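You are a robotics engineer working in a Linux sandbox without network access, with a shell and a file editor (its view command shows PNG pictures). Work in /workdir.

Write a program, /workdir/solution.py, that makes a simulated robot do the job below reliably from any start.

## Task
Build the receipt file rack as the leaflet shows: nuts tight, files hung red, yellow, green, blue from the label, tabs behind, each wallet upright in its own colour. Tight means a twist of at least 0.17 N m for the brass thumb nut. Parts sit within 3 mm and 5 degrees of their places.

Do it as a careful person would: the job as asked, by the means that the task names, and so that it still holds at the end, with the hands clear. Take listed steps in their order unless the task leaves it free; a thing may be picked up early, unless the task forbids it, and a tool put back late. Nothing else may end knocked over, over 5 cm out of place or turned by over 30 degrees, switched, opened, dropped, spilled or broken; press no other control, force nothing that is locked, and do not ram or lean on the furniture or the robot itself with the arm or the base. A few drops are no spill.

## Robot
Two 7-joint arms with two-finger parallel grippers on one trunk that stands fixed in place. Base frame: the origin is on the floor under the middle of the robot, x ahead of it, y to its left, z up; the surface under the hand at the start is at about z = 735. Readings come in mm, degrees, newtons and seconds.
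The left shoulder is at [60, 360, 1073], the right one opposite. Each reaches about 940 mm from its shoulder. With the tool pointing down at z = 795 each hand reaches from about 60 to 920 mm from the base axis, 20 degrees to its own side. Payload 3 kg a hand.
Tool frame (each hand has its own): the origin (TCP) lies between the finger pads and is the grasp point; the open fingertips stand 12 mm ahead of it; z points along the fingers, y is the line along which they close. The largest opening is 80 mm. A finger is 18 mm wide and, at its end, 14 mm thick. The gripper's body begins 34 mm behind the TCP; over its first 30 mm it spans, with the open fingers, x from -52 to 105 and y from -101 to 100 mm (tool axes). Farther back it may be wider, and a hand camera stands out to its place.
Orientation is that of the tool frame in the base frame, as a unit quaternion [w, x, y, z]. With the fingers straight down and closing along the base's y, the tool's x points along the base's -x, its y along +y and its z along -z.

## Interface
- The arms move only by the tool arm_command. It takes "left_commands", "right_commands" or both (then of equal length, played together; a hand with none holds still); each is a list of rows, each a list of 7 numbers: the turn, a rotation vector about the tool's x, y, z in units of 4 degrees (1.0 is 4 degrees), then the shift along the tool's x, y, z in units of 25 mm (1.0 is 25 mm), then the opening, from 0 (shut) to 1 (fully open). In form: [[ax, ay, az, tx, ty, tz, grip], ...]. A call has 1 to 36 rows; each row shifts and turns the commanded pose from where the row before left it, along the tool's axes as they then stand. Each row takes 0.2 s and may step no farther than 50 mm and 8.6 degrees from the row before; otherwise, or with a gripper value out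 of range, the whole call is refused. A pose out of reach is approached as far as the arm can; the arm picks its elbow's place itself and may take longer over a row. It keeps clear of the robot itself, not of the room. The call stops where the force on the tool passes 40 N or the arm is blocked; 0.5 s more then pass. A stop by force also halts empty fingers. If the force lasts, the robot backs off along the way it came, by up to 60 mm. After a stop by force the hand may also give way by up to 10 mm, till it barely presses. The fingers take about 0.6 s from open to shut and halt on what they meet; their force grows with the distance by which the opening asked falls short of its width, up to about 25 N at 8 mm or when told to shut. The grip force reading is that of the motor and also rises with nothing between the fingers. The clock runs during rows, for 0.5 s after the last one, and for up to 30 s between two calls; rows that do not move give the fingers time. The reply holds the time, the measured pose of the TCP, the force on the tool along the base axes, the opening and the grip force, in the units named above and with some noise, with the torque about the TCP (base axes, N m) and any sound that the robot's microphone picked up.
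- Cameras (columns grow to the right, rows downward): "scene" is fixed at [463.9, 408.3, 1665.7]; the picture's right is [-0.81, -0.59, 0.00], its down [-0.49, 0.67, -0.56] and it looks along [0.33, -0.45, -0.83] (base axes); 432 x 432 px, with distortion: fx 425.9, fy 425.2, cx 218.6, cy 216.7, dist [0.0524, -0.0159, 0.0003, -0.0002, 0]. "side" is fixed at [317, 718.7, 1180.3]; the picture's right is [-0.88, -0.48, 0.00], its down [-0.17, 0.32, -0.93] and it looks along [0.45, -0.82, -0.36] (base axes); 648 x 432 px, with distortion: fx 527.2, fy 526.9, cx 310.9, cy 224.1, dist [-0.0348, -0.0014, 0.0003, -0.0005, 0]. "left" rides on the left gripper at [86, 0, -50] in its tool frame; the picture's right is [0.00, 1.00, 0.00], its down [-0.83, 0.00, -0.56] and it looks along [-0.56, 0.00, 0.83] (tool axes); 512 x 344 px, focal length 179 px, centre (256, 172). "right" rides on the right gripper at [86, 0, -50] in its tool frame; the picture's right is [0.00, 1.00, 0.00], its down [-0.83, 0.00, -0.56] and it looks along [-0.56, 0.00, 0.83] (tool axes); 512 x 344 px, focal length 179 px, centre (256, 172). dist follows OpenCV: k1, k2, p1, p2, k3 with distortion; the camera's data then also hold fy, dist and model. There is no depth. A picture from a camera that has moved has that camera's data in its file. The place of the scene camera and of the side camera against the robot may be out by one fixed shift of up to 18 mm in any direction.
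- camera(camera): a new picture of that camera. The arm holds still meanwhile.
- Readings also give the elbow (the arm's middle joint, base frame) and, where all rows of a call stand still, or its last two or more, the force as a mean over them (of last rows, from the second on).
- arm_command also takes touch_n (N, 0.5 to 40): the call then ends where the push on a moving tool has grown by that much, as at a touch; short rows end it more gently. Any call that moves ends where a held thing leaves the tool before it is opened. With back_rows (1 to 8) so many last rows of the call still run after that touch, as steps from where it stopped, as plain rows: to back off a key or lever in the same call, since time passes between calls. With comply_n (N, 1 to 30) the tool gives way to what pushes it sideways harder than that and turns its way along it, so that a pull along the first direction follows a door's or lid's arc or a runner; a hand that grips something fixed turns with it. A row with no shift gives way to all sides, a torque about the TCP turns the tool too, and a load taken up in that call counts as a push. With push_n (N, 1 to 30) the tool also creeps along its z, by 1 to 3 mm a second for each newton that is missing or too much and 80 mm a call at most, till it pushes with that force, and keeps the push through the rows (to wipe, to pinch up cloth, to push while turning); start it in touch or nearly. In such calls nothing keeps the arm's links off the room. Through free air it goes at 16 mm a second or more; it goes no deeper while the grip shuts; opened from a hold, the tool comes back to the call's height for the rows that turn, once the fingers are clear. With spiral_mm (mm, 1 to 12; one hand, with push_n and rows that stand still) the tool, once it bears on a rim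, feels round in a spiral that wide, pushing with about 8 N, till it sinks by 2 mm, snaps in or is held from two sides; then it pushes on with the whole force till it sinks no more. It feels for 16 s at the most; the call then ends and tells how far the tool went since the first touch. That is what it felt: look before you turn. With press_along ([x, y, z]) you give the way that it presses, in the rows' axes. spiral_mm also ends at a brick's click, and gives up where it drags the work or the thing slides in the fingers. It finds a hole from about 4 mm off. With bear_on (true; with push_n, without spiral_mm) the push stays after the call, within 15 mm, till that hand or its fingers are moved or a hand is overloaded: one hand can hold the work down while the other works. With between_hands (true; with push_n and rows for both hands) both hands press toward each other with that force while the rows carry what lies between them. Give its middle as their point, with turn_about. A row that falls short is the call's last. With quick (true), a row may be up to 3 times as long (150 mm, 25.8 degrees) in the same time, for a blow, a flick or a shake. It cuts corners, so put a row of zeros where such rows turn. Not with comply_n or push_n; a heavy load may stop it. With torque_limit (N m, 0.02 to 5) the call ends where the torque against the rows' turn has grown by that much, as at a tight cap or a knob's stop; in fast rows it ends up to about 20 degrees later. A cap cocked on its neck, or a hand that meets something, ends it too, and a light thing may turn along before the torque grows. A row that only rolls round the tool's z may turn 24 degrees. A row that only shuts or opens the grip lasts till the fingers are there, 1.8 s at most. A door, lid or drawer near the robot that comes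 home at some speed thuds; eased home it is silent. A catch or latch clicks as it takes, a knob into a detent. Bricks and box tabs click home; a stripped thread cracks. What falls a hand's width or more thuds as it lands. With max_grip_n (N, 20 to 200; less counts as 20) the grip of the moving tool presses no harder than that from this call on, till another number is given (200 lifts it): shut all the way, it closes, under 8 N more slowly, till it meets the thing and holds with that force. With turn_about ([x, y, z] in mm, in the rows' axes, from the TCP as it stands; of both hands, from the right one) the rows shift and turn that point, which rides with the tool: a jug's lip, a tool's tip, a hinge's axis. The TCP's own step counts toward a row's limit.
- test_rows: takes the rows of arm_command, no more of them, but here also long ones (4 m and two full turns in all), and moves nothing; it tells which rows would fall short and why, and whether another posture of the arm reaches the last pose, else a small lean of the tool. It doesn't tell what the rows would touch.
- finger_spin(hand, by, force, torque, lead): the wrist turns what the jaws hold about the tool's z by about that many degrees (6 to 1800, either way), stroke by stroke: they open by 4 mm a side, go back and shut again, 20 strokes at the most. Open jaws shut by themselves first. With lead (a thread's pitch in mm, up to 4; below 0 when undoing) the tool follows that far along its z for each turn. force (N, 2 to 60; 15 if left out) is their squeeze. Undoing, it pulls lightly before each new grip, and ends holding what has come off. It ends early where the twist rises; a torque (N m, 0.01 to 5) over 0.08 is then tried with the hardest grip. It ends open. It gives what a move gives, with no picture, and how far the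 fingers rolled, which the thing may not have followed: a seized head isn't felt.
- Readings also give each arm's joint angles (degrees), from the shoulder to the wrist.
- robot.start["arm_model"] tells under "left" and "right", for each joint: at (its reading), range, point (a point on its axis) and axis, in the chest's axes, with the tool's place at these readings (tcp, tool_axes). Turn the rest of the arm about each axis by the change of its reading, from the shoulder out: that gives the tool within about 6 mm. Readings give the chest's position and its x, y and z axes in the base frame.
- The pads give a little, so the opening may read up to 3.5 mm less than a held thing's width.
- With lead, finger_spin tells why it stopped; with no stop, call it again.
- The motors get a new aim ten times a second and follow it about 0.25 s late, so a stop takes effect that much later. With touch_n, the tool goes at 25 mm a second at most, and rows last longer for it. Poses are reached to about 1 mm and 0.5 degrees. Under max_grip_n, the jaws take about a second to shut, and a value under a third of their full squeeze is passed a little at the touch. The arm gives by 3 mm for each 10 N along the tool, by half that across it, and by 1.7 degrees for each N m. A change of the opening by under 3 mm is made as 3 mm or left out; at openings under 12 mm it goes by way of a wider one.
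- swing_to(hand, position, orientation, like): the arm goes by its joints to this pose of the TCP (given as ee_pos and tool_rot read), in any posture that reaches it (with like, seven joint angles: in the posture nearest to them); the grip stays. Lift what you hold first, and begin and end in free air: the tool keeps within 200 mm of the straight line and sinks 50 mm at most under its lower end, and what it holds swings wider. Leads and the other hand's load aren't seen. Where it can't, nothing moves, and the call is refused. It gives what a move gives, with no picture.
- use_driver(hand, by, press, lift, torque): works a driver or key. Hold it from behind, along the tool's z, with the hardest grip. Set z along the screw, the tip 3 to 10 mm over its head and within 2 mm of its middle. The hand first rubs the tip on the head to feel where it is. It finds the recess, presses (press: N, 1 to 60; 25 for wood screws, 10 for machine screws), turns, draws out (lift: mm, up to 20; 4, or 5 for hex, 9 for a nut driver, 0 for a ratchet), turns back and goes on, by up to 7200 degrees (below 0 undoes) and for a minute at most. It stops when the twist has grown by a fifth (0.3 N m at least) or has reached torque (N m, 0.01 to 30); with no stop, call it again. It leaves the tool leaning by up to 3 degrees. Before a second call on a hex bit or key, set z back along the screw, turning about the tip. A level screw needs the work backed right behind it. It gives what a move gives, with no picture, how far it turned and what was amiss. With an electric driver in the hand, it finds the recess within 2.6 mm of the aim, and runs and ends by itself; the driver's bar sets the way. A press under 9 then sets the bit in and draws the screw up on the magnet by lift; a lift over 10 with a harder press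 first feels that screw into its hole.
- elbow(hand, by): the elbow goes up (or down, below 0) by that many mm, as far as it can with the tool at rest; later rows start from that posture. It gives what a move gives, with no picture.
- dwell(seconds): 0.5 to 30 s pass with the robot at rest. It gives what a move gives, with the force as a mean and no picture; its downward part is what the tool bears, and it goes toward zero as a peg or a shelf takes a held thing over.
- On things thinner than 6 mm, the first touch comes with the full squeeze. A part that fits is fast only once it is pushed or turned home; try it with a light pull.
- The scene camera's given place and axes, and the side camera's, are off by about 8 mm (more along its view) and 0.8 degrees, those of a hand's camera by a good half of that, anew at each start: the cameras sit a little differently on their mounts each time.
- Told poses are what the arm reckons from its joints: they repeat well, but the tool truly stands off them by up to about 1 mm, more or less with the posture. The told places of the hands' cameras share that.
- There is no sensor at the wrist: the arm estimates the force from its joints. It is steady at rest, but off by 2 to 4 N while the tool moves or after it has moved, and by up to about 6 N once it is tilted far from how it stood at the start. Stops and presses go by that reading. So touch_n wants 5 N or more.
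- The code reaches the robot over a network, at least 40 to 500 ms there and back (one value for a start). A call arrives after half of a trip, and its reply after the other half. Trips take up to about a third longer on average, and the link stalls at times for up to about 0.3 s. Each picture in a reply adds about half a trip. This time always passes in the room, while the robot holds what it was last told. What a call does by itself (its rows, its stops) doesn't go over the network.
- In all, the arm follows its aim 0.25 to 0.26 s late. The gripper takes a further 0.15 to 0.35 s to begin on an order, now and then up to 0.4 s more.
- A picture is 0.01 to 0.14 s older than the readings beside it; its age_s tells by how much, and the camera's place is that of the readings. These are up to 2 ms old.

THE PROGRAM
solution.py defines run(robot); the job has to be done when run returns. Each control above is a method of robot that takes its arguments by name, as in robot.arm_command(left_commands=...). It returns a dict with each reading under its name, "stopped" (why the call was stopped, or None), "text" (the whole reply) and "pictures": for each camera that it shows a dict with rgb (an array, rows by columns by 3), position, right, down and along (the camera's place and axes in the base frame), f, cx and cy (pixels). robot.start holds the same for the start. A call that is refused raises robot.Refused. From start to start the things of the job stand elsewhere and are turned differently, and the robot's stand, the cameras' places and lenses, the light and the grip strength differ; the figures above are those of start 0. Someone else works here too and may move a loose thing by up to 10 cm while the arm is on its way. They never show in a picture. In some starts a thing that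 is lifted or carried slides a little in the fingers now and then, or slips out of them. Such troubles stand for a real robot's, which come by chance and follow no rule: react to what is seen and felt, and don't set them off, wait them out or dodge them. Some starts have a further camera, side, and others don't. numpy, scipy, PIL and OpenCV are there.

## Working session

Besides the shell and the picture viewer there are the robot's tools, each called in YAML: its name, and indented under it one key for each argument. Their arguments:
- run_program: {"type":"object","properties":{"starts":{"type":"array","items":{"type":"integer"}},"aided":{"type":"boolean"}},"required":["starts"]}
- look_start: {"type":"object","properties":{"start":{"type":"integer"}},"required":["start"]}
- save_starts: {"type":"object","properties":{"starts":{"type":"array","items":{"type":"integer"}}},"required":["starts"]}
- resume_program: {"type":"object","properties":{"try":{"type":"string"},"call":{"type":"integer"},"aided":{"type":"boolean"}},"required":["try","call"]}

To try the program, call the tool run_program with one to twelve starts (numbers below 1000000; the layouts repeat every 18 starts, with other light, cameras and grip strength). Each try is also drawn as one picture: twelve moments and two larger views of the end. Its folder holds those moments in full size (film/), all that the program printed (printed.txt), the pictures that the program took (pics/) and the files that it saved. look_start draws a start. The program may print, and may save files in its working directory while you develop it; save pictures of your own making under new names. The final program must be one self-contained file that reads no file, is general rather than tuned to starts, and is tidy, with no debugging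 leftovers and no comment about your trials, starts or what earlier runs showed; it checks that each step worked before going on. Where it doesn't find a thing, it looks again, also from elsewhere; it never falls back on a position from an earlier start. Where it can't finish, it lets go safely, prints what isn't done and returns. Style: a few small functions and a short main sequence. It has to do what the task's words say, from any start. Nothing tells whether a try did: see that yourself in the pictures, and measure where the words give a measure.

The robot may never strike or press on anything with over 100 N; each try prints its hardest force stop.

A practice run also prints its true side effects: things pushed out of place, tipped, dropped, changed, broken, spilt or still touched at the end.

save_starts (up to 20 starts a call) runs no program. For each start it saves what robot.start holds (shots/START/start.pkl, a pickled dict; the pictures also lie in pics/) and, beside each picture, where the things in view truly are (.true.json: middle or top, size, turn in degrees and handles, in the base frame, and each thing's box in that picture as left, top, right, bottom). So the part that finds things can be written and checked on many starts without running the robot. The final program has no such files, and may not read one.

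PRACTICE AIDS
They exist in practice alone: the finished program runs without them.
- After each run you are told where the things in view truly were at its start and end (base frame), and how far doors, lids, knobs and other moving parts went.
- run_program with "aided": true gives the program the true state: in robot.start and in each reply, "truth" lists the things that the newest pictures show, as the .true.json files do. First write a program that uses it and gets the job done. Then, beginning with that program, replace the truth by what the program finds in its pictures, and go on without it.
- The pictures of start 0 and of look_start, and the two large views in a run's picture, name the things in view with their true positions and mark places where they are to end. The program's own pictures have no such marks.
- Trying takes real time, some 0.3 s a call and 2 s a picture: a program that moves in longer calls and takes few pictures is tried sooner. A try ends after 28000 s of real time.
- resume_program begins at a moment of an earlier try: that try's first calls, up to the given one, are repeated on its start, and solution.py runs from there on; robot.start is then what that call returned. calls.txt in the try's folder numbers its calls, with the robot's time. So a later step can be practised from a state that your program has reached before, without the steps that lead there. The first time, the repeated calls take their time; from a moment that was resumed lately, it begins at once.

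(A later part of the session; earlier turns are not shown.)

```bash
cd /workdir && cat src/85_strays.py; cat dev/hooks.py dev/cfg.py dev/dv.py dev/build.sh dev/sum.sh dev/s.sh
```

```text
# ---------------------------------------------------------------- finding a part that has slipped

FLIPS = [pose(), pose(yaw=180), pose(pitch=180), pose(roll=180)]
TURNS = {POST: [pose(yaw=yaw) for yaw in range(0, 360, 90)], NUT: [pose(yaw=yaw) for yaw in range(0, 360, 10)],
         WEIGHT: FLIPS, RAIL: FLIPS}        # about their middles, these leave the parts as good as they were
BOSSES = {POST: prism(circle(0, 3, ANY, 8)[:, :2], 13) + 13 * Z,
          NUT: prism(circle(0, 6.5, ANY, 12)[:, :2], 3.5) - 10.5 * Z}       # what tells top from bottom
POST_FACE = Part("post", "bright metal", box(1, 12, 152))       # a fallen post's other faces only mirror the ground


def survey(job, point, rise):
    """Three views of a point, from about that high above it."""
    arm, things, views = job.use(job.left if point[1] > job.kit[1, 3] else job.right), obstacles(job), []
    things = np.vstack([things, [apply(job.loose, job.part.bulk)] if rise < 100 else things[:1]])
    arm.grip = 80.
    for back, aside in ((0, -1), (1.2, 0), (0, 1)):
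        ideal = point + vec(-back, aside, 0) * (20 + rise / 4) + (20, 0, rise)
        shifts = sorted(grid((200, 25), (100, 25), (100, 25)) + (-200, 0, 100), key=np.linalg.norm)
        stands = (hand(*ideal + shift, 0, pitch) for shift in shifts for pitch in (0, 15))
        ways = ((route(job, arm, arm.aim, stand, 80, things), stand) for stand in stands)
        way, stand = next((choice for choice in ways if choice[0]), (None, None))
        if way is None:
            raise Trouble("no place is free to look from")
        arm.move(*way, stand)
        views.append(arm.look())
    alike = (job.part.colour, "yellow") if job.part is NUT else (job.part.colour,)
    for view in views:
        view.blocks = [(part.bulk, T) for part, T in job.others() if part.colour in alike]
        view.blocks += [(LEAFLET, job.kit), (TABLE_FRONT, job.kit), (LABEL, job.base)] * ("metal" in alike)
    return views


def match(views, part, guess, radius):
    """The pose within a radius of a guess at which a part best explains the views, and whether it does so well."""
    rng, shape, size = np.random.default_rng(0), part.shape - at(part.middle), np.ptp(part.shape, axis=(0, 1))
    likes, sharps = [view.likeness(part.colour) for view in views], [view.sharpness() for view in views]
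    centre, lever = guess @ part.middle, np.sqrt(size @ size - size ** 2)[::-1] / 115
    spots = (*at(centre)[:2], MAT + 90) + grid((radius, radius / 50), (radius, radius / 50), (96, 4))
    chance = np.prod([view.pick(like, spots) for view, like in zip(views, likes)], 0).astype(float) ** 2 + 1e-12
    T = np.tile(centre, (40000, 1, 1))
    T[1:, :3, 3] = rng.choice(spots, len(T) - 1, p=chance / chance.sum())
    T[10000:, :3, :3] = Rotation.random(len(T) - 10000, rng).as_matrix()
    for step in np.geomspace(min(12, size.max() / 8), .7, 16):
        full, plain = np.mean([fill(view, like, shape, T, max(2, step), 3) for view, like in zip(views, likes)], 0)
        edged = np.mean([np.subtract(*fill(view, sharp, shape, T, 0, 3)) for view, sharp in zip(views, sharps)], 0)
        corners = spread(T, shape.reshape(-1, 3))
        beyond = np.maximum((500, -2000, MAT - 12) - corners, corners - (950, 2000, 1100)).clip(0).max((1, 2))
        order = np.argsort(beyond / 20 + .4 * np.abs(T[:, 2, :3]).sum(1) - full - plain - 2 * full * edged
                           + np.linalg.norm(T[:, :2, 3] - at(centre)[:2], axis=1) / 1000)
        kept, plain = T[order[:max(10, int(step * 20))]], plain[order[0]]
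        noise = 2 * step * rng.standard_normal((1500, 6)) * rng.random((1500, 6)) ** 2 / np.r_[1, 1, 1, lever]
        T = np.concatenate([kept, rng.choice(kept, len(noise)) @ poses(noise)])
    T, edges = kept[0], [outline(shape, kept[0], view) for view in views]
    x, share = fit(views, lambda x, view: placed(edges[views.index(view)], T @ pose(*x)),
                   np.r_[2, 2, 2, np.minimum(2 / lever, 2)], (3, 2, 1.5))
    note("match", part.name, [view.call for view in views], six(T @ pose(*x)), full[order[0]], plain, share)  #dev
    return T @ pose(*x) @ inv(part.middle), plain > .4 and share > .45


def variants(part, T, turns):
    return [T @ part.middle @ turn @ inv(part.middle) for turn in turns]


def face_up(T):
    """The pose of a fallen post, rolled about its length till its x points up."""
    return T @ pose(yaw=np.degrees(np.arctan2(T[2, 1], T[2, 0])))


def hunt(job, views):
    """Finds the part in work, however it lies. Of the poses that look alike, it has taken the one nearest to its last."""
    def unlikely(T):
        moves = np.linalg.norm(apply(T, part.shape[1]) - apply(job.loose, part.shape[1]), axis=1).mean()
        if part not in BOSSES:
            return moves
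        seen = np.mean([support(view, outline(BOSSES[part], T, view), T[None]) for view in views[:3]])
        return moves - 2000 * seen

    part, last = job.part, job.loose
    T, found = match(views, part, last, 200)
    if found and part in BOSSES:
        job.loose = T
        views, job.loose = survey(job, at(T @ part.middle), 70) + views, last
        if part is POST and abs(T[2, 2]) < .65:
            T, found = match(views, POST_FACE, face_up(T) @ pose(6), 50)
            T = face_up(T) @ pose(-6)
        else:
            T, found = match(views, part, T, 25)
        note("boss", [np.mean([support(view, outline(BOSSES[part], U, view), U[None]) for view in views[:3]]).round(2) for U in variants(part, T, FLIPS)], six(T))  #dev
    if found:
        T = min(variants(part, T, FLIPS), key=unlikely)
        job.loose = min(variants(part, T, TURNS.get(part, FLIPS[:1])), key=lambda T: angle(T, job.origin))
        note("hunted", part.name, six(job.loose), tilt_of(job.loose))  #dev
    return found


# ---------------------------------------------------------------- putting a part that has slipped to rights

HANDLES = {WEIGHT: [(x, 0, -6) for x in (0, -25, 25)], RAIL: [(x, 0, 0) for x in range(-60, 61, 30)],
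           POST: [(0, 0, z) for z in range(-12, -150, -32)], NUT: [(0, 0, 0), (0, 0, -5)]}
BENCH = pose(-188, -270, -16)       # a free place on the mat for a fallen post


def homes(job):
    """Where the part in work can be taken on from, and then the stages on the way there."""
    if job.part is POST:
        return [place @ pose(0, 0, 0, yaw, 90) @ pose(z=76)
                for place in (job.kit @ BENCH, job.base @ pose(-55, 0, 6)) for yaw in (90, -90)]
    if job.part is NUT:
        return [job.kit @ HANDOVER @ pose(z=z - 5) @ pose(pitch=pitch) @ pose(z=5)
                for z, pitch in ((0, 0), (3, 30), (3, -30), (4, 105), (4, -105))]
    return [{WEIGHT: job.kit @ pose(-165, -270, 8), RAIL: job.kit @ pose(-190, 0, -8, 90)}.get(job.part, job.origin)]


def ready(job):
    """Whether the usual steps can go on from where the part in work is."""
    T, (x, y, z) = job.loose, at(inv(job.kit) @ job.loose)
    if tilt_of(T) > (12 if job.part is NUT else 4):
        return False
    if job.part is WEIGHT:
        return abs(z - 8) < 3 and x < -80 and y < -150 or distance(T, job.base @ pose(*POCKET + (0, 0, 14))) < 3
    if job.part is POST:
        return any(fits(job, arm, T @ POST_GRIP, 40, obstacles(job)) for arm in (job.left, job.right))
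    if job.part is RAIL:
        return abs(z + 8) < 3 and abs(y) < 25 and abs(abs(yaw_of(T)) - 90) < 10
    if job.part is NUT:
        return abs(z + 8) < 2.5 and x < -140 and (y > 80 or abs(y) < 25) or z > NUT_TOP - 4
    return True


def put_down(arm, way, end):
    arm.move(*way, moved(end, (0, 0, 8)), step=25)
    arm.feel(moved(end, (0, 0, -4)), 5, 2)
    arm.open(arm.width + 14)
    arm.glide(arm.aim @ pose(z=-35))


def put_back(job, arm):
    """Gets rid of the held part: at a home if there is a way, and else on what lies below."""
    for home in [job.kit @ BENCH @ pose(z=146)] if job.part is POST else homes(job):
        end = holding_at(arm, home)
        way = route(job, arm, arm.aim, end, arm.width, obstacles(job), arm.load)
        if way and arm.follows(*way, end):
            return put_down(arm, way, end)
    try:
        arm.feel(moved(arm.aim, (0, 0, MAT - arm.aim[2, 3])))
    finally:
        arm.open(arm.width + 14)


def grips(job, home):
    """The ways to take the part and put it at a home, easiest first: the part's pose and the hand's in its frame."""
    part, choices = job.part, []
    leans = [pose(0, 0, 0, yaw, pitch) for yaw in (0, 180) for pitch in range(-180, 180, 5)]
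    for T in sorted(variants(part, job.loose, TURNS[part]), key=lambda T: round(abs(T[2, 1]), 1))[:18]:
        for lean in leans * int(abs(T[2, 1]) < .3):
            ends = T @ lean, home @ lean
            if all(tilt_of(end) < 46 and end[0, 2] > -.52 for end in ends):
                cost = max(map(tilt_of, ends)) + sum(abs(yaw_of(end)) for end in ends) / 20 + 90 * abs(T[2, 1])
                choices += [(cost + np.linalg.norm(handle - at(part.middle)) / 8 + depth, T,
                             moved(lean, handle) @ DOWN @ pose(z=-depth))
                            for handle in HANDLES[part] for depth in (0, 4, 8, 12)]
    return [choice[1:] for choice in sorted(choices, key=lambda choice: choice[0])]


def pinch(job, arm, T, grip):
    """Comes along the fingers to a part that lies anyhow, and takes hold."""
    before, arm.grip = T @ grip @ pose(z=-25), job.part.thickness + 12
    arm.move(raised(arm.aim, 1020), raised(before, 1020), before, within=1.5)
    if arm.feel(T @ grip, 6, 3) and distance(arm.aim, T @ grip) > 3:
        raise Trouble(f"the fingers came down on the {job.part.name}")
    arm.shut(job.part.thickness, inv(T) @ arm.aim)


def transfer(job):
    """Takes the part as it lies and puts it down at the first home to which one grip leads."""
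    things, opening = obstacles(job), job.part.thickness + 12
    for home in homes(job):
        for T, grip in grips(job, home) * int(distance(home @ job.part.middle, job.loose @ job.part.middle) > 30
                                              or job.part is not POST):
            start, end, before = T @ grip, home @ grip, T @ grip @ pose(z=-25)
            for arm in (job.right, job.left):
                if not (fits(job, arm, start, opening, np.vstack([things, [apply(T, job.part.bulk)]]))
                        and all(fits(job, arm, tool, opening, things) for tool in (end, before, raised(before, 1020)))):
                    continue
                way = route(job, arm, start, end, opening, things, inv(grip))
                if way and job.use(arm).follows(raised(arm.aim, 1020), raised(before, 1020), start, *way, end):
                    note("transfer", arm.name, six(start @ DOWN), six(end @ DOWN), at(grip), way[0][2, 3])  #dev
                    pinch(job, arm, T, grip)
                    return put_down(arm, way, holding_at(arm, home))
    raise Trouble(f"the {job.part.name} lies where the hands cannot take it")


def on_bench(job):
    """Whether the post lies across the mat, with room for the hand at its top."""
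    x, y, z = at(inv(job.kit @ BENCH) @ job.loose @ POST.middle)
    return -24 < x < 9 and abs(y) < 70 and abs(z) < 4 and abs(job.loose[1, 2]) > .99


def erect_post(job):
    """Takes the lying post near its top with the hand leaning one way, and stands it up by leaning the other way."""
    arm = job.use(job.right)
    pinch(job, arm, face_up(job.loose) @ pose(yaw=180), hand(0, 0, -22, 0, 60) @ pose(z=-11.5))
    end = holding_at(arm, job.kit @ BENCH @ pose(0, 30, 146, -90))
    put_down(arm, (raised(arm.aim, MAT + 165), raised(end, MAT + 165)), end)


def right_wallet(job):
    """Stands a leaning wallet up between the open fingers, after pulling it out if its neighbour is in the way."""
    arm, T = job.use(job.right), job.loose
    fork = hand(*apply(T, (-65, 0, 0)), yaw_of(T), 35)
    arm.grip = 36.
    if fits(job, arm, fork, arm.grip, obstacles(job)):
        upright = pose(*apply(T, (0, 0, -136))[:2], MAT + 136, yaw_of(T))
        arm.move(raised(arm.aim, 1000), raised(fork, 1000), moved(fork, (0, 0, 25)), within=1.5)
        if arm.feel(moved(fork, (0, 0, -6)), 5, 4):
            raise Trouble(f"the fingers came down on the {job.part.name}")
        arm.feel(moved(upright @ WALLET_GRIP, (0, 0, -3)), 8, 3)
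        arm.shut(job.part.thickness, WALLET_GRIP)
        arm.open(28)
    else:
        behind = hand(*apply(T, (104, 0, -4)) + 12 * np.sign(-T[1, 2]) * Y, yaw_of(T), 15)
        arm.grip = 0.
        arm.move(raised(arm.aim, 1000), raised(behind, 1000), moved(behind, (0, 0, 30)), within=1.5)
        if arm.feel(behind, 5, 4):
            raise Trouble(f"there is no room behind the {job.part.name}")
        arm.feel(moved(behind, -55 * T[:3, 0]), 8, 4)
        job.loose = T @ pose(-42)
        arm.glide(moved(arm.aim, (8, 0, 0)))
    arm.glide(moved(arm.aim, (0, 0, 40)))


def recover(job, turn):
    """Frees the hands, finds the part in work and makes it ready for the usual steps."""
    for arm in (job.left, job.right):
        arm.aim = arm.tool
        if arm.holding:
            put_back(job, arm)
        arm.open(min(80, arm.width + 8))
        park(arm)
    aside = vec(-40, 0, 0) * (turn % 2) + Y * (0, 0, 130, -130)[turn % 4]
    for _ in range(5 * (job.part is not None)):
        found = hunt(job, survey(job, vec(*at(job.loose @ job.part.middle)[:2], MAT + 30) + aside, 250))
        if ready(job):
            job.loose = pose(*at(job.loose), yaw_of(job.loose))
            return
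        if not found:
            raise Trouble(f"the {job.part.name} is nowhere in sight")
        if job.part is POST and on_bench(job):
            erect_post(job)
        elif job.part in HANDLES:
            transfer(job)
        elif job.part in WALLETS.values() and tilt_of(job.loose) < 55:
            right_wallet(job)
        else:
            raise Trouble(f"the {job.part.name} has fallen over")
        aside = 0
    if job.part is not None:
        raise Trouble(f"the {job.part.name} cannot be put to rights")



# ---- dev hooks
import traceback, time as _time
RESUME=None; AT=None; FIRST=None; LAST=None; VERBOSE=False; STOPLEN=60
def experiment(job): pass
def before(job,i,step): pass
CALLS=[0]; _LOG=open('log.txt','w'); _P=print; _ELB=open('elbow.txt','w')
def note(*a):
    _P(f'[{CALLS[0]}]',*[np.round(x,2) if isinstance(x,(float,np.floating,np.ndarray)) else x for x in a],file=_LOG,flush=True)
def print(*a):
    _P(*a); note(*a)
class Counted:
    def __init__(s,r): s._r=r; s.start=r.start; s.Refused=r.Refused; s.last=r.start; s.truth={}
    def __getattr__(s,n):
        f=getattr(s._r,n)
        def g(**k):
            CALLS[0]+=1
            s.last=f(**k); return s.last
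        return g
_send=Arm.send; DROP=[None,'']
def _logged(self,rows,**o):
    aim=self.aim
    if DROP[0] is not None and self.holding and not o and (DROP[1] in self.job.part.name):
        k=int(DROP[0]); DROP[0]-=len(rows)
        if k<len(rows) and k<34:
            DROP[0]=None; note('INJECT',self.job.part.name,k,len(rows))
            cut=[list(r) for r in rows[:k+3]]; cut+=[[0]*7 for _ in range(k+3-len(cut))]
            for r in cut[k:k+2]: r[6]=min(1,(self.holding+10)/80)
            self.robot.arm_command(**{self.name+'_commands':cut}); rows=[[0]*7]+rows[k+3:]
            try: _send(self,rows[:1])
            except Trouble: self.aim=self.tool; raise
        else: DROP[0]=max(0,DROP[0])
    try: return _send(self,rows,**o)
    finally:
        r=self.robot.last
        print_=_P; print_(CALLS[0],self.name[0],six(self.tool@DOWN).round(0),'elbow',np.round(r[self.name+'_elbow']),'j',np.round(r[self.name+'_joint angles']),file=_ELB,flush=True)
        if VERBOSE or o or r['stopped']:
            note(' ',self.name[0],len(rows),' '.join(f'{k}={v}' for k,v in o.items() if k!='press_along'),'at',at(self.tool),'err',at(self.tool)-at(aim),turn_of(self.tool@inv(aim)).round(1),'f',self.force,'t',self.torque,'w',self.width,(r['stopped'] or '').replace('the force on the tool changed by as much as was asked','TOUCH').replace('stopped in ','')[:STOPLEN])
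        extra=[l for l in r['text'].split('\n') if l.strip() and not l.startswith(('time_s','left_','right_','chest','left joints','right joints','stops so far','hardest press')) and l[:40] not in (r['stopped'] or '')]
        if extra: note('   TEXT',' | '.join(extra)[:400])
Arm.send=_logged
_look=Arm.look
def _kept(self,*a,**k):
    v=_look(self,*a,**k); v.call=CALLS[0]
    d=dict(v.__dict__); d['rgb']=d['rgb'].astype(np.float16)
    pickle.dump(dict(view=d,truth=self.robot.last.get('truth')),open(f'v{CALLS[0]}.pkl','wb'))
    return v
Arm.look=_kept
def report(job):
    note('  where',' <- '.join(f'{f.name}:{f.lineno}' for f in traceback.extract_tb(sys.exc_info()[2])[::-1][:7]))
    try:
        for a in (job.left,job.right): note('REPORT',a.name,six(a.tool@DOWN).round(0),a.holding)
        r=job.robot.camera(camera='scene'); cv2.imwrite(f'scene{CALLS[0]}.png',r['pictures']['scene']['rgb'][...,::-1])
        pickle.dump(r.get('truth'),open(f'truth{CALLS[0]}.pkl','wb'))
        if job.part is not None: note('TRUTH',[(t['centre'],t['yaw'],t['tilt']) for t in r.get('truth') or [] if all(w in t['name'] for w in job.part.name.split())])
    except Exception as e: note('report failed',repr(e))
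def save(job,name):
    job.right.send(job.right.rows([job.right.aim]))
    st=dict(calls=CALLS[0],job={k:v for k,v in job.__dict__.items() if k not in('robot','left','right')},
            arms={h:{k:v for k,v in getattr(job,h).__dict__.items() if k not in('robot','job','view')} for h in('left','right')})
    _pk(open(f'ck_{name}.pkl','wb')).dump(st); note('== checkpoint',name,'call',CALLS[0],'t',job.robot.last['time_s'])
def run(robot):
    robot=Counted(robot)
    if RESUME:
        st=_upk(open('/workdir/runs/'+RESUME+'.pkl','rb')).load(); CALLS[0]=st['calls']
        job=Job.__new__(Job); job.__dict__.update(st['job']); job.robot=robot
        for h in('left','right'):
            a=Arm.__new__(Arm); a.__dict__.update(st['arms'][h]); a.robot=robot; a.job=job; a.joints=robot.start[h+'_joint angles']; setattr(job,h,a)
        if AT:
            CALLS[0]=AT
            for a in (job.left,job.right): a.read(robot.start); a.aim=a.tool; a.grip=a.width; a.holding=False
    else: job=Job(robot)
    try:
        S=steps(job)
        if FIRST!='-':
            for i in range(FIRST or 0,len(S) if LAST is None else LAST+1):
                before(job,i,S[i])
                if not attempt(job,*S[i]): print('NOT DONE',S[i][0]); break
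                save(job,str(i))
            if LAST is None: withdraw(job)
        experiment(job)
    except Exception as e:
        note(' <- '.join(f'{f.name}:{f.lineno}' for f in traceback.extract_tb(e.__traceback__)[::-1][:6])); print('FAILED',repr(e)); report(job)
    save(job,'end')
LAST=10
def before(job,i,step):
    rng=np.random.default_rng(int(abs(job.left.mount[0])*1e5)+i+77); DROP[0]=None
    if step[1] is POST and rng.random()<.7: DROP[:]=[rng.choice([2,3,3,4,4,5,6,7,8,9,10]),'post']
    if step[1] is RAIL and rng.random()<.7: DROP[:]=[rng.integers(2,13),'rail']
# dev helpers (appended after the src files)
import pickle, os, sys, glob
np.set_printoptions(precision=2,suppress=True,linewidth=200)
def load_view(f,mount=np.zeros(6)):
    d=pickle.load(open(f,'rb'))
    if 'view' in d:
        v=View.__new__(View); v.__dict__.update(d['view']); v.rgb=v.rgb.astype(np.float32); v.blocks=[]; return v
    T=np.eye(4); T[:3,:3]=d['R']; T[:3,3]=d['p']
    return View(d['pic'],mount,np.ones(3),T,80.)
def draw(v,E=None,s=3,box=None,gain=1.3,E2=None):
    im=cv2.resize(np.clip(v.rgb[...,::-1]*gain,0,255).astype(np.uint8),None,fx=s,fy=s,interpolation=cv2.INTER_CUBIC)
    for F,col in ((E,(0,255,255)),(E2,(255,0,255))):
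        if F is None: continue
        u=v.project(F[:,:3]); ok=v.shows(F[:,:3])
        for p,o in zip(u,ok):
            if np.abs(p).max()<2000: cv2.circle(im,tuple(int(round(c*16)) for c in (p+.5)*s-.5),16,col if o else (0,0,255),-1,cv2.LINE_AA,4)
    if box is not None:
        u=v.project(E[:,:3])
        lo=(np.clip(u.min(0)-box,0,None).astype(int)*s).astype(int); hi=((u.max(0)+box).astype(int)*s).astype(int)
        im=im[lo[1]:hi[1],lo[0]:hi[0]]
    return np.ascontiguousarray(im[::-1,::-1])
def sheet(ims,out='/workdir/v/a.png',cols=2,scale=1):
    ims=[cv2.resize(i,None,fx=scale,fy=scale,interpolation=cv2.INTER_AREA if scale<1 else cv2.INTER_CUBIC) for i in ims if i.size]
    h=max(i.shape[0] for i in ims); w=max(i.shape[1] for i in ims)
    W=np.zeros((h*((len(ims)+cols-1)//cols),w*min(cols,len(ims)),3),np.uint8)
    for i,im in enumerate(ims): W[h*(i//cols):h*(i//cols)+im.shape[0],w*(i%cols):w*(i%cols)+im.shape[1]]=im
    cv2.imwrite(out,W)
def six(T):
    a=Rotation.from_matrix(T[:3,:3]).as_euler('ZYX',degrees=True)
    return np.r_[at(T),a[0],-a[1],a[2]]
def note(*a): print(*[np.round(x,2) if isinstance(x,(float,np.floating,np.ndarray)) else x for x in a])
def V(run,n): return load_view(sorted(glob.glob(f'/workdir/runs/{run}*'))[-1]+f'/v{n}.pkl')
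class _pk(pickle.Pickler):
    def persistent_id(s,o): return o.name if isinstance(o,Part) else None
class _upk(pickle.Unpickler):
    def persistent_load(s,n):
        L=[p for g in list(globals().values()) for p in (g.values() if isinstance(g,dict) else g if isinstance(g,list) else [g]) if isinstance(p,Part)]
        return [p for p in L if p.name==n][0]
def CK(run,n): return _upk(open(sorted(glob.glob(f'/workdir/runs/{run}*'))[-1]+f'/ck_{n}.pkl','rb')).load()
#!/bin/bash
cd /workdir
if [ "$1" = final ]; then cat src/*.py | grep -v '#dev$' | python3 -c "import sys; print(sys.stdin.read().rstrip())" > solution.py
else cat src/*.py dev/dv.py dev/hooks.py dev/cfg.py > solution.py; fi
python3 -m py_compile solution.py && wc -l solution.py
#!/bin/bash
# summary of all runs of a batch: dev/sum.sh 036
cd /workdir
for d in runs/$1*; do echo "### $d  $(grep -c checkpoint $d/log.txt) ck; $(grep checkpoint $d/log.txt | tail -1 | sed 's/.*call/call/')"; grep "${4:-LOST\|FAILED\|^\[[0-9]*\] \(the\|checking\|drawing\|finding\|withdrawing\) .*: \|passed its limit\|blocked\|leant\|hunted\|transfer [lr]}" $d/log.txt | sed 's/  */ /g' | cut -c1-${2:-150} | head -${3:-12}; done
#!/bin/bash
# dev/s.sh 037_start18 from to
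awk -v a=$2 -v b=$3 '{n=substr($1,2)+0; if(n>=a&&n<=b) print}' /workdir/runs/$1/log.txt | cut -c1-${4:-180}
```

```bash
cd /workdir && cat > dev/cfg.py <<'E'
LAST=None
E
dev/build.sh dev
```

```text
1717 solution.py
```

run_program:
  starts: [54,56,62,57,58,53,46,47,48,51]
  aided: true

```text
start 54: the program ran to its end; ended at 526 s after 326 calls; force stops 2, the hardest at 66 N; side effects: none; picture: runs/042_start54/film.png
truly, at the start (base frame, mm): granite weight middle [614.0, -413.0, 759.0], turned -114.0 degrees; square post middle [720.0, -268.0, 826.0], turned -90.0 degrees; square post middle [775.0, -268.0, 826.0], turned -90.0 degrees; square post middle [830.0, -268.0, 826.0], turned -90.0 degrees; square post middle [885.0, -268.0, 826.0], turned -90.0 degrees; file rail middle [610.0, -86.0, 755.0], turned -90.0 degrees; file rail middle [657.0, -86.0, 755.0], turned -90.0 degrees; red receipt file middle [795.0, 187.0, 817.0], turned 0.0 degrees; red paper wallet middle [810.0, -383.0, 812.0], turned 0.0 degrees; yellow receipt file middle [795.0, 319.0, 817.0], turned 0.0 degrees; yellow paper wallet middle [810.0, -487.0, 812.0], turned 0.0 degrees; green receipt file middle [795.0, 121.0, 817.0], turned 0.0 degrees; green paper wallet middle [810.0, -331.0, 812.0], turned 0.0 degrees; blue receipt file middle [795.0, 253.0, 817.0], turned 0.0 degrees; blue paper wallet middle [810.0, -435.0, 812.0], turned 0.0 degrees; brass thumb nut middle [630.0, 279.0, 751.0], turned -90.0 degrees
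truly, at the end (base frame, mm): granite weight middle [802.0, -89.0, 765.0], turned -90.0 degrees; square post middle [854.0, 18.0, 832.0], turned -90.0 degrees; square post middle [690.0, 17.0, 832.0], turned -89.0 degrees; square post middle [690.0, -194.0, 832.0], turned -90.0 degrees; square post middle [802.0, -309.0, 750.0], turned 172.0 degrees; file rail middle [610.0, -86.0, 755.0], turned -90.0 degrees; file rail middle [657.0, -86.0, 755.0], turned -90.0 degrees; red receipt file middle [795.0, 187.0, 817.0], turned 0.0 degrees; red paper wallet middle [810.0, -383.0, 812.0], turned 0.0 degrees; yellow receipt file middle [795.0, 319.0, 817.0], turned 0.0 degrees; yellow paper wallet middle [810.0, -487.0, 812.0], turned 0.0 degrees; green receipt file middle [795.0, 121.0, 817.0], turned 0.0 degrees; green paper wallet middle [811.0, -331.0, 812.0], turned 0.0 degrees; blue receipt file middle [795.0, 253.0, 817.0], turned 0.0 degrees; blue paper wallet middle [810.0, -435.0, 812.0], turned 0.0 degrees; brass thumb nut middle [630.0, 279.0, 751.0], turned -90.0 degrees
the far right post: the post slipped out of the fingers
the far right post: the right hand met something on its way
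the far right post: the post lies where the hands cannot take it
the far right post: the right hand met something on its way
the far right post: the post is nowhere in sight
the far right post: the post is nowhere in sight
the far right post: the post lies where the hands cannot take it
NOT DONE the far right post

start 56: the program ran to its end; ended at 1833 s after 949 calls; force stops 0; side effects: none; picture: runs/042_start56/film.png
truly, at the start (base frame, mm): granite weight middle [663.0, -397.0, 759.0], turned -99.0 degrees; square post middle [720.0, -268.0, 826.0], turned -90.0 degrees; square post middle [775.0, -268.0, 826.0], turned -90.0 degrees; square post middle [830.0, -268.0, 826.0], turned -90.0 degrees; square post middle [885.0, -268.0, 826.0], turned -90.0 degrees; file rail middle [610.0, -86.0, 755.0], turned -90.0 degrees; file rail middle [657.0, -86.0, 755.0], turned -90.0 degrees; red receipt file middle [795.0, 187.0, 817.0], turned 0.0 degrees; red paper wallet middle [810.0, -383.0, 812.0], turned 0.0 degrees; yellow receipt file middle [795.0, 319.0, 817.0], turned 0.0 degrees; yellow paper wallet middle [810.0, -487.0, 812.0], turned 0.0 degrees; green receipt file middle [795.0, 121.0, 817.0], turned 0.0 degrees; green paper wallet middle [810.0, -331.0, 812.0], turned 0.0 degrees; blue receipt file middle [795.0, 253.0, 817.0], turned 0.0 degrees; blue paper wallet middle [810.0, -435.0, 812.0], turned 0.0 degrees; brass thumb nut middle [639.0, 283.0, 751.0], turned -100.0 degrees
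truly, at the end (base frame, mm): granite weight middle [801.0, -87.0, 765.0], turned 90.0 degrees; square post middle [854.0, 19.0, 832.0], turned -93.0 degrees; square post middle [690.0, 19.0, 832.0], turned -93.0 degrees; square post middle [690.0, -193.0, 832.0], turned -93.0 degrees; square post middle [853.0, -193.0, 832.0], turned -91.0 degrees; file rail middle [772.0, -193.0, 905.0], turned -179.0 degrees; file rail middle [773.0, 19.0, 905.0], turned 0.0 degrees; red receipt file middle [720.0, -87.0, 863.0], turned -90.0 degrees; red paper wallet middle [721.0, -89.0, 862.0], turned 89.0 degrees; yellow receipt file middle [755.0, -86.0, 863.0], turned -90.0 degrees; yellow paper wallet middle [756.0, -87.0, 862.0], turned 89.0 degrees; green receipt file middle [789.0, -88.0, 863.0], turned -91.0 degrees; green paper wallet middle [790.0, -89.0, 862.0], turned 90.0 degrees; blue receipt file middle [823.0, -86.0, 863.0], turned -90.0 degrees; blue paper wallet middle [824.0, -88.0, 862.0], turned 90.0 degrees; brass thumb nut middle [690.0, -193.0, 915.0], turned -59.0 degrees
the red wallet: a wallet does not go into its file

start 62: the program ran to its end; ended at 977 s after 597 calls; force stops 0; side effects: none; picture: runs/042_start62/film.png
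truly, at the start (base frame, mm): granite weight middle [623.0, -286.0, 759.0], turned -12.0 degrees; square post middle [720.0, -118.0, 826.0], turned -90.0 degrees; square post middle [775.0, -118.0, 826.0], turned -90.0 degrees; square post middle [830.0, -118.0, 826.0], turned -90.0 degrees; square post middle [885.0, -118.0, 826.0], turned -90.0 degrees; file rail middle [610.0, 64.0, 755.0], turned -90.0 degrees; file rail middle [657.0, 64.0, 755.0], turned -90.0 degrees; red receipt file middle [795.0, 337.0, 817.0], turned 0.0 degrees; red paper wallet middle [810.0, -233.0, 812.0], turned 0.0 degrees; yellow receipt file middle [795.0, 469.0, 817.0], turned 0.0 degrees; yellow paper wallet middle [810.0, -337.0, 812.0], turned 0.0 degrees; green receipt file middle [795.0, 271.0, 817.0], turned 0.0 degrees; green paper wallet middle [810.0, -181.0, 812.0], turned 0.0 degrees; blue receipt file middle [795.0, 403.0, 817.0], turned 0.0 degrees; blue paper wallet middle [810.0, -285.0, 812.0], turned 0.0 degrees; brass thumb nut middle [630.0, 429.0, 751.0], turned -90.0 degrees
truly, at the end (base frame, mm): granite weight middle [803.0, 64.0, 765.0], turned 90.0 degrees; square post middle [854.0, 169.0, 832.0], turned -92.0 degrees; square post middle [690.0, 169.0, 832.0], turned -90.0 degrees; square post middle [690.0, -43.0, 832.0], turned -90.0 degrees; square post middle [854.0, -43.0, 832.0], turned -90.0 degrees; file rail middle [772.0, -41.0, 905.0], turned 180.0 degrees; file rail middle [773.0, 168.0, 905.0], turned 0.0 degrees; red receipt file middle [795.0, 337.0, 817.0], turned 0.0 degrees; red paper wallet middle [810.0, -233.0, 812.0], turned 0.0 degrees; yellow receipt file middle [795.0, 469.0, 817.0], turned 0.0 degrees; yellow paper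 wallet middle [810.0, -337.0, 812.0], turned 0.0 degrees; green receipt file middle [795.0, 271.0, 817.0], turned 0.0 degrees; green paper wallet middle [810.0, -181.0, 812.0], turned 0.0 degrees; blue receipt file middle [795.0, 403.0, 817.0], turned 0.0 degrees; blue paper wallet middle [810.0, -285.0, 812.0], turned 0.0 degrees; brass thumb nut middle [630.0, 429.0, 751.0], turned -90.0 degrees
the far left nut: the nut is not on its stud
the far left nut: the nut cannot be put to rights
the far left nut: the nut is not on its stud
the far left nut: the nut lies where the hands cannot take it
the far left nut: the nut lies where the hands cannot take it
the far left nut: the nut lies where the hands cannot take it
the far left nut: the nut lies where the hands cannot take it
NOT DONE the far left nut

start 57: the program ran to its end; ended at 494 s after 340 calls; force stops 0; side effects: none; picture: runs/042_start57/film.png
truly, at the start (base frame, mm): granite weight middle [672.0, -371.0, 759.0], turned -108.0 degrees; square post middle [720.0, -168.0, 826.0], turned -90.0 degrees; square post middle [775.0, -168.0, 826.0], turned -90.0 degrees; square post middle [830.0, -168.0, 826.0], turned -90.0 degrees; square post middle [885.0, -168.0, 826.0], turned -90.0 degrees; file rail middle [610.0, 14.0, 755.0], turned -90.0 degrees; file rail middle [657.0, 14.0, 755.0], turned -90.0 degrees; red receipt file middle [795.0, 287.0, 817.0], turned 0.0 degrees; red paper wallet middle [810.0, -283.0, 812.0], turned 0.0 degrees; yellow receipt file middle [795.0, 419.0, 817.0], turned 0.0 degrees; yellow paper wallet middle [810.0, -387.0, 812.0], turned 0.0 degrees; green receipt file middle [795.0, 221.0, 817.0], turned 0.0 degrees; green paper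 wallet middle [810.0, -231.0, 812.0], turned 0.0 degrees; blue receipt file middle [795.0, 353.0, 817.0], turned 0.0 degrees; blue paper wallet middle [810.0, -335.0, 812.0], turned 0.0 degrees; brass thumb nut middle [630.0, 379.0, 751.0], turned -90.0 degrees
truly, at the end (base frame, mm): granite weight middle [802.0, 13.0, 765.0], turned -90.0 degrees; square post middle [770.0, 119.0, 772.0], turned -90.0 degrees; square post middle [775.0, -168.0, 826.0], turned -90.0 degrees; square post middle [830.0, -168.0, 826.0], turned -90.0 degrees; square post middle [885.0, -168.0, 826.0], turned -90.0 degrees; file rail middle [610.0, 14.0, 755.0], turned -90.0 degrees; file rail middle [657.0, 14.0, 755.0], turned -90.0 degrees; red receipt file middle [795.0, 287.0, 817.0], turned 0.0 degrees; red paper wallet middle [810.0, -283.0, 812.0], turned 0.0 degrees; yellow receipt file middle [795.0, 419.0, 817.0], turned 0.0 degrees; yellow paper wallet middle [810.0, -387.0, 812.0], turned 0.0 degrees; green receipt file middle [795.0, 221.0, 817.0], turned 0.0 degrees; green paper wallet middle [810.0, -231.0, 812.0], turned 0.0 degrees; blue receipt file middle [795.0, 353.0, 817.0], turned 0.0 degrees; blue paper wallet middle [810.0, -335.0, 812.0], turned 0.0 degrees; brass thumb nut middle [630.0, 379.0, 751.0], turned -90.0 degrees
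the far left post: a post does not go into its socket
the far left post: the post lies where the hands cannot take it
the far left post: the post lies where the hands cannot take it
the far left post: the post lies where the hands cannot take it
the far left post: the post lies where the hands cannot take it
the far left post: the post lies where the hands cannot take it
the far left post: the post lies where the hands cannot take it
NOT DONE the far left post

start 58: the program ran to its end; ended at 1992 s after 929 calls; force stops 0; side effects: none; picture: runs/042_start58/film.png
truly, at the start (base frame, mm): granite weight middle [645.0, -433.0, 759.0], turned -115.0 degrees; square post middle [720.0, -218.0, 826.0], turned -90.0 degrees; square post middle [775.0, -218.0, 826.0], turned -90.0 degrees; square post middle [830.0, -218.0, 826.0], turned -90.0 degrees; square post middle [885.0, -218.0, 826.0], turned -90.0 degrees; file rail middle [610.0, -36.0, 755.0], turned -90.0 degrees; file rail middle [657.0, -36.0, 755.0], turned -90.0 degrees; red receipt file middle [795.0, 237.0, 817.0], turned 0.0 degrees; red paper wallet middle [810.0, -333.0, 812.0], turned 0.0 degrees; yellow receipt file middle [795.0, 369.0, 817.0], turned 0.0 degrees; yellow paper wallet middle [810.0, -437.0, 812.0], turned 0.0 degrees; green receipt file middle [795.0, 171.0, 817.0], turned 0.0 degrees; green paper wallet middle [810.0, -281.0, 812.0], turned 0.0 degrees; blue receipt file middle [795.0, 303.0, 817.0], turned 0.0 degrees; blue paper wallet middle [810.0, -385.0, 812.0], turned 0.0 degrees; brass thumb nut middle [630.0, 329.0, 751.0], turned -90.0 degrees
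truly, at the end (base frame, mm): granite weight middle [802.0, -37.0, 765.0], turned 90.0 degrees; square post middle [855.0, 69.0, 832.0], turned -92.0 degrees; square post middle [691.0, 70.0, 832.0], turned -93.0 degrees; square post middle [690.0, -142.0, 832.0], turned -93.0 degrees; square post middle [854.0, -143.0, 832.0], turned -93.0 degrees; file rail middle [771.0, -142.0, 905.0], turned -180.0 degrees; file rail middle [773.0, 69.0, 905.0], turned 0.0 degrees; red receipt file middle [722.0, -37.0, 863.0], turned -90.0 degrees; red paper wallet middle [771.0, -264.0, 763.0], turned -3.0 degrees; yellow receipt file middle [756.0, -36.0, 863.0], turned -91.0 degrees; yellow paper wallet middle [756.0, -36.0, 862.0], turned 90.0 degrees; green receipt file middle [790.0, -36.0, 863.0], turned -91.0 degrees; green paper wallet middle [790.0, -38.0, 862.0], turned 90.0 degrees; blue receipt file middle [824.0, -37.0, 863.0], turned -90.0 degrees; blue paper wallet middle [823.0, -42.0, 862.0], turned 90.0 degrees; brass thumb nut middle [691.0, 70.0, 915.0], turned -93.0 degrees
the red wallet: the red wallet slipped out of the fingers
the red wallet: the red wallet has fallen over
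the red wallet: the red wallet has fallen over
the red wallet: the red wallet has fallen over
the red wallet: the red wallet has fallen over
the red wallet: the red wallet has fallen over
the red wallet: the red wallet has fallen over
NOT DONE the red wallet

start 53: the program ran to its end; ended at 1599 s after 818 calls; force stops 0; side effects: none; picture: runs/042_start53/film.png
truly, at the start (base frame, mm): granite weight middle [626.0, -394.0, 759.0], turned 60.0 degrees; square post middle [720.0, -218.0, 826.0], turned -90.0 degrees; square post middle [775.0, -218.0, 826.0], turned -90.0 degrees; square post middle [830.0, -218.0, 826.0], turned -90.0 degrees; square post middle [885.0, -218.0, 826.0], turned -90.0 degrees; file rail middle [610.0, -36.0, 755.0], turned -90.0 degrees; file rail middle [657.0, -36.0, 755.0], turned -90.0 degrees; red receipt file middle [795.0, 237.0, 817.0], turned 0.0 degrees; red paper wallet middle [810.0, -333.0, 812.0], turned 0.0 degrees; yellow receipt file middle [795.0, 369.0, 817.0], turned 0.0 degrees; yellow paper wallet middle [810.0, -437.0, 812.0], turned 0.0 degrees; green receipt file middle [795.0, 171.0, 817.0], turned 0.0 degrees; green paper wallet middle [810.0, -281.0, 812.0], turned 0.0 degrees; blue receipt file middle [795.0, 303.0, 817.0], turned 0.0 degrees; blue paper wallet middle [810.0, -385.0, 812.0], turned 0.0 degrees; brass thumb nut middle [610.0, 324.0, 751.0], turned -97.0 degrees
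truly, at the end (base frame, mm): granite weight middle [802.0, -37.0, 765.0], turned 90.0 degrees; square post middle [855.0, 68.0, 832.0], turned -92.0 degrees; square post middle [690.0, 69.0, 832.0], turned -93.0 degrees; square post middle [690.0, -143.0, 832.0], turned -93.0 degrees; square post middle [854.0, -144.0, 832.0], turned -92.0 degrees; file rail middle [771.0, -143.0, 905.0], turned -179.0 degrees; file rail middle [773.0, 68.0, 905.0], turned 0.0 degrees; red receipt file middle [721.0, -36.0, 863.0], turned -90.0 degrees; red paper wallet middle [722.0, -38.0, 862.0], turned 90.0 degrees; yellow receipt file middle [755.0, -38.0, 863.0], turned -90.0 degrees; yellow paper wallet middle [755.0, -37.0, 862.0], turned 90.0 degrees; green receipt file middle [789.0, -37.0, 863.0], turned -90.0 degrees; green paper wallet middle [790.0, -39.0, 862.0], turned 90.0 degrees; blue receipt file middle [823.0, -38.0, 863.0], turned -90.0 degrees; blue paper wallet middle [823.0, -39.0, 862.0], turned 90.0 degrees; brass thumb nut middle [690.0, -143.0, 915.0], turned -60.0 degrees

start 46: the program ran to its end; ended at 1607 s after 843 calls; force stops 0; side effects: none; picture: runs/042_start46/film.png
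truly, at the start (base frame, mm): granite weight middle [644.0, -322.0, 759.0], turned 55.0 degrees; square post middle [720.0, -168.0, 826.0], turned -90.0 degrees; square post middle [775.0, -168.0, 826.0], turned -90.0 degrees; square post middle [830.0, -168.0, 826.0], turned -90.0 degrees; square post middle [885.0, -168.0, 826.0], turned -90.0 degrees; file rail middle [610.0, 14.0, 755.0], turned -90.0 degrees; file rail middle [657.0, 14.0, 755.0], turned -90.0 degrees; red receipt file middle [795.0, 287.0, 817.0], turned 0.0 degrees; red paper wallet middle [810.0, -283.0, 812.0], turned 0.0 degrees; yellow receipt file middle [795.0, 419.0, 817.0], turned 0.0 degrees; yellow paper wallet middle [810.0, -387.0, 812.0], turned 0.0 degrees; green receipt file middle [795.0, 221.0, 817.0], turned 0.0 degrees; green paper wallet middle [810.0, -231.0, 812.0], turned 0.0 degrees; blue receipt file middle [795.0, 353.0, 817.0], turned 0.0 degrees; blue paper wallet middle [810.0, -335.0, 812.0], turned 0.0 degrees; brass thumb nut middle [630.0, 379.0, 751.0], turned -90.0 degrees
truly, at the end (base frame, mm): granite weight middle [802.0, 12.0, 765.0], turned 90.0 degrees; square post middle [855.0, 118.0, 832.0], turned -93.0 degrees; square post middle [691.0, 118.0, 832.0], turned -93.0 degrees; square post middle [690.0, -94.0, 832.0], turned -93.0 degrees; square post middle [853.0, -94.0, 832.0], turned -93.0 degrees; file rail middle [771.0, -94.0, 905.0], turned -180.0 degrees; file rail middle [773.0, 118.0, 905.0], turned 0.0 degrees; red receipt file middle [722.0, 11.0, 863.0], turned -90.0 degrees; red paper wallet middle [722.0, 8.0, 862.0], turned 89.0 degrees; yellow receipt file middle [757.0, 12.0, 863.0], turned -90.0 degrees; yellow paper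 wallet middle [756.0, 10.0, 862.0], turned 90.0 degrees; green receipt file middle [791.0, 11.0, 863.0], turned -90.0 degrees; green paper wallet middle [790.0, 8.0, 862.0], turned 90.0 degrees; blue receipt file middle [825.0, 12.0, 863.0], turned -90.0 degrees; blue paper wallet middle [826.0, 9.0, 862.0], turned 89.0 degrees; brass thumb nut middle [690.0, -94.0, 915.0], turned -53.0 degrees

start 47: the program ran to its end; ended at 1328 s after 657 calls; force stops 0; side effects: none; picture: runs/042_start47/film.png
truly, at the start (base frame, mm): granite weight middle [638.0, -258.0, 759.0], turned -114.0 degrees; square post middle [720.0, -168.0, 826.0], turned -90.0 degrees; square post middle [775.0, -168.0, 826.0], turned -90.0 degrees; square post middle [830.0, -168.0, 826.0], turned -90.0 degrees; square post middle [885.0, -168.0, 826.0], turned -90.0 degrees; file rail middle [610.0, 14.0, 755.0], turned -90.0 degrees; file rail middle [657.0, 14.0, 755.0], turned -90.0 degrees; red receipt file middle [795.0, 287.0, 817.0], turned 0.0 degrees; red paper wallet middle [810.0, -283.0, 812.0], turned 0.0 degrees; yellow receipt file middle [795.0, 419.0, 817.0], turned 0.0 degrees; yellow paper wallet middle [810.0, -387.0, 812.0], turned 0.0 degrees; green receipt file middle [795.0, 221.0, 817.0], turned 0.0 degrees; green paper wallet middle [810.0, -231.0, 812.0], turned 0.0 degrees; blue receipt file middle [795.0, 353.0, 817.0], turned 0.0 degrees; blue paper wallet middle [810.0, -335.0, 812.0], turned 0.0 degrees; brass thumb nut middle [630.0, 379.0, 751.0], turned -90.0 degrees
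truly, at the end (base frame, mm): granite weight middle [802.0, 12.0, 765.0], turned -90.0 degrees; square post middle [854.0, 117.0, 832.0], turned -92.0 degrees; square post middle [691.0, 118.0, 832.0], turned -93.0 degrees; square post middle [690.0, -94.0, 832.0], turned -90.0 degrees; square post middle [854.0, -95.0, 832.0], turned -90.0 degrees; file rail middle [773.0, -94.0, 905.0], turned 180.0 degrees; file rail middle [772.0, 118.0, 905.0], turned 1.0 degrees; red receipt file middle [795.0, 287.0, 817.0], turned 0.0 degrees; red paper wallet middle [810.0, -283.0, 812.0], turned 0.0 degrees; yellow receipt file middle [795.0, 419.0, 817.0], turned 0.0 degrees; yellow paper wallet middle [810.0, -387.0, 812.0], turned 0.0 degrees; green receipt file middle [795.0, 221.0, 817.0], turned 0.0 degrees; green paper wallet middle [810.0, -231.0, 812.0], turned 0.0 degrees; blue receipt file middle [795.0, 353.0, 817.0], turned 0.0 degrees; blue paper wallet middle [810.0, -335.0, 812.0], turned 0.0 degrees; brass thumb nut middle [630.0, 379.0, 751.0], turned -90.0 degrees
the far right nut: the fingers came down on the nut
the far right nut: the fingers came down on the nut
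the far right nut: the fingers came down on the nut
the far right nut: the fingers came down on the nut
the far right nut: the fingers came down on the nut
the far right nut: the fingers came down on the nut
the far right nut: the fingers came down on the nut
NOT DONE the far right nut

start 48: the program ran to its end; ended at 538 s after 363 calls; force stops 0; side effects: none; picture: runs/042_start48/film.png
truly, at the start (base frame, mm): granite weight middle [640.0, -326.0, 759.0], turned -90.0 degrees; square post middle [720.0, -218.0, 826.0], turned -90.0 degrees; square post middle [775.0, -218.0, 826.0], turned -90.0 degrees; square post middle [830.0, -218.0, 826.0], turned -90.0 degrees; square post middle [885.0, -218.0, 826.0], turned -90.0 degrees; file rail middle [610.0, -36.0, 755.0], turned -90.0 degrees; file rail middle [657.0, -36.0, 755.0], turned -90.0 degrees; red receipt file middle [795.0, 237.0, 817.0], turned 0.0 degrees; red paper wallet middle [810.0, -333.0, 812.0], turned 0.0 degrees; yellow receipt file middle [795.0, 369.0, 817.0], turned 0.0 degrees; yellow paper wallet middle [810.0, -437.0, 812.0], turned 0.0 degrees; green receipt file middle [795.0, 171.0, 817.0], turned 0.0 degrees; green paper wallet middle [810.0, -281.0, 812.0], turned 0.0 degrees; blue receipt file middle [795.0, 303.0, 817.0], turned 0.0 degrees; blue paper wallet middle [810.0, -385.0, 812.0], turned 0.0 degrees; brass thumb nut middle [630.0, 329.0, 751.0], turned -90.0 degrees
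truly, at the end (base frame, mm): granite weight middle [802.0, -38.0, 765.0], turned 90.0 degrees; square post middle [774.0, 69.0, 772.0], turned -90.0 degrees; square post middle [775.0, -218.0, 826.0], turned -90.0 degrees; square post middle [830.0, -218.0, 826.0], turned -90.0 degrees; square post middle [885.0, -218.0, 826.0], turned -90.0 degrees; file rail middle [610.0, -36.0, 755.0], turned -90.0 degrees; file rail middle [657.0, -36.0, 755.0], turned -90.0 degrees; red receipt file middle [795.0, 237.0, 817.0], turned 0.0 degrees; red paper wallet middle [810.0, -333.0, 812.0], turned 0.0 degrees; yellow receipt file middle [795.0, 369.0, 817.0], turned 0.0 degrees; yellow paper wallet middle [810.0, -437.0, 812.0], turned 0.0 degrees; green receipt file middle [795.0, 171.0, 817.0], turned 0.0 degrees; green paper wallet middle [810.0, -281.0, 812.0], turned 0.0 degrees; blue receipt file middle [795.0, 303.0, 817.0], turned 0.0 degrees; blue paper wallet middle [810.0, -385.0, 812.0], turned 0.0 degrees; brass thumb nut middle [630.0, 329.0, 751.0], turned -90.0 degrees
the weight: the weight slipped out of the fingers
the far left post: a post does not go into its socket
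the far left post: the post lies where the hands cannot take it
the far left post: the post lies where the hands cannot take it
the far left post: the post lies where the hands cannot take it
the far left post: the post lies where the hands cannot take it
the far left post: the post lies where the hands cannot take it
the far left post: the post lies where the hands cannot take it
NOT DONE the far left post

start 51: the program ran to its end; ended at 382 s after 284 calls; force stops 0; side effects: none; picture: runs/042_start51/film.png
truly, at the start (base frame, mm): granite weight middle [627.0, -383.0, 759.0], turned -169.0 degrees; square post middle [720.0, -168.0, 826.0], turned -90.0 degrees; square post middle [775.0, -168.0, 826.0], turned -90.0 degrees; square post middle [830.0, -168.0, 826.0], turned -90.0 degrees; square post middle [885.0, -168.0, 826.0], turned -90.0 degrees; file rail middle [610.0, 14.0, 755.0], turned -90.0 degrees; file rail middle [657.0, 14.0, 755.0], turned -90.0 degrees; red receipt file middle [795.0, 287.0, 817.0], turned 0.0 degrees; red paper wallet middle [810.0, -283.0, 812.0], turned 0.0 degrees; yellow receipt file middle [795.0, 419.0, 817.0], turned 0.0 degrees; yellow paper wallet middle [810.0, -387.0, 812.0], turned 0.0 degrees; green receipt file middle [795.0, 221.0, 817.0], turned 0.0 degrees; green paper wallet middle [810.0, -231.0, 812.0], turned 0.0 degrees; blue receipt file middle [795.0, 353.0, 817.0], turned 0.0 degrees; blue paper wallet middle [810.0, -335.0, 812.0], turned 0.0 degrees; brass thumb nut middle [630.0, 397.0, 751.0], turned -14.0 degrees
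truly, at the end (base frame, mm): granite weight middle [802.0, 12.0, 765.0], turned -90.0 degrees; square post middle [883.0, 108.0, 768.0], turned -112.0 degrees; square post middle [775.0, -168.0, 826.0], turned -90.0 degrees; square post middle [830.0, -168.0, 826.0], turned -90.0 degrees; square post middle [885.0, -168.0, 826.0], turned -90.0 degrees; file rail middle [610.0, 14.0, 755.0], turned -90.0 degrees; file rail middle [657.0, 14.0, 755.0], turned -90.0 degrees; red receipt file middle [795.0, 287.0, 817.0], turned 0.0 degrees; red paper wallet middle [810.0, -283.0, 812.0], turned 0.0 degrees; yellow receipt file middle [795.0, 419.0, 817.0], turned 0.0 degrees; yellow paper wallet middle [810.0, -387.0, 812.0], turned 0.0 degrees; green receipt file middle [795.0, 221.0, 817.0], turned 0.0 degrees; green paper wallet middle [810.0, -231.0, 812.0], turned 0.0 degrees; blue receipt file middle [795.0, 353.0, 817.0], turned 0.0 degrees; blue paper wallet middle [810.0, -335.0, 812.0], turned 0.0 degrees; brass thumb nut middle [630.0, 397.0, 751.0], turned -13.0 degrees
the far left post: the post slipped out of the fingers
the far left post: the post lies where the hands cannot take it
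the far left post: the post lies where the hands cannot take it
the far left post: the post lies where the hands cannot take it
the far left post: the post is nowhere in sight
the far left post: the post lies where the hands cannot take it
the far left post: the post lies where the hands cannot take it
NOT DONE the far left post
```

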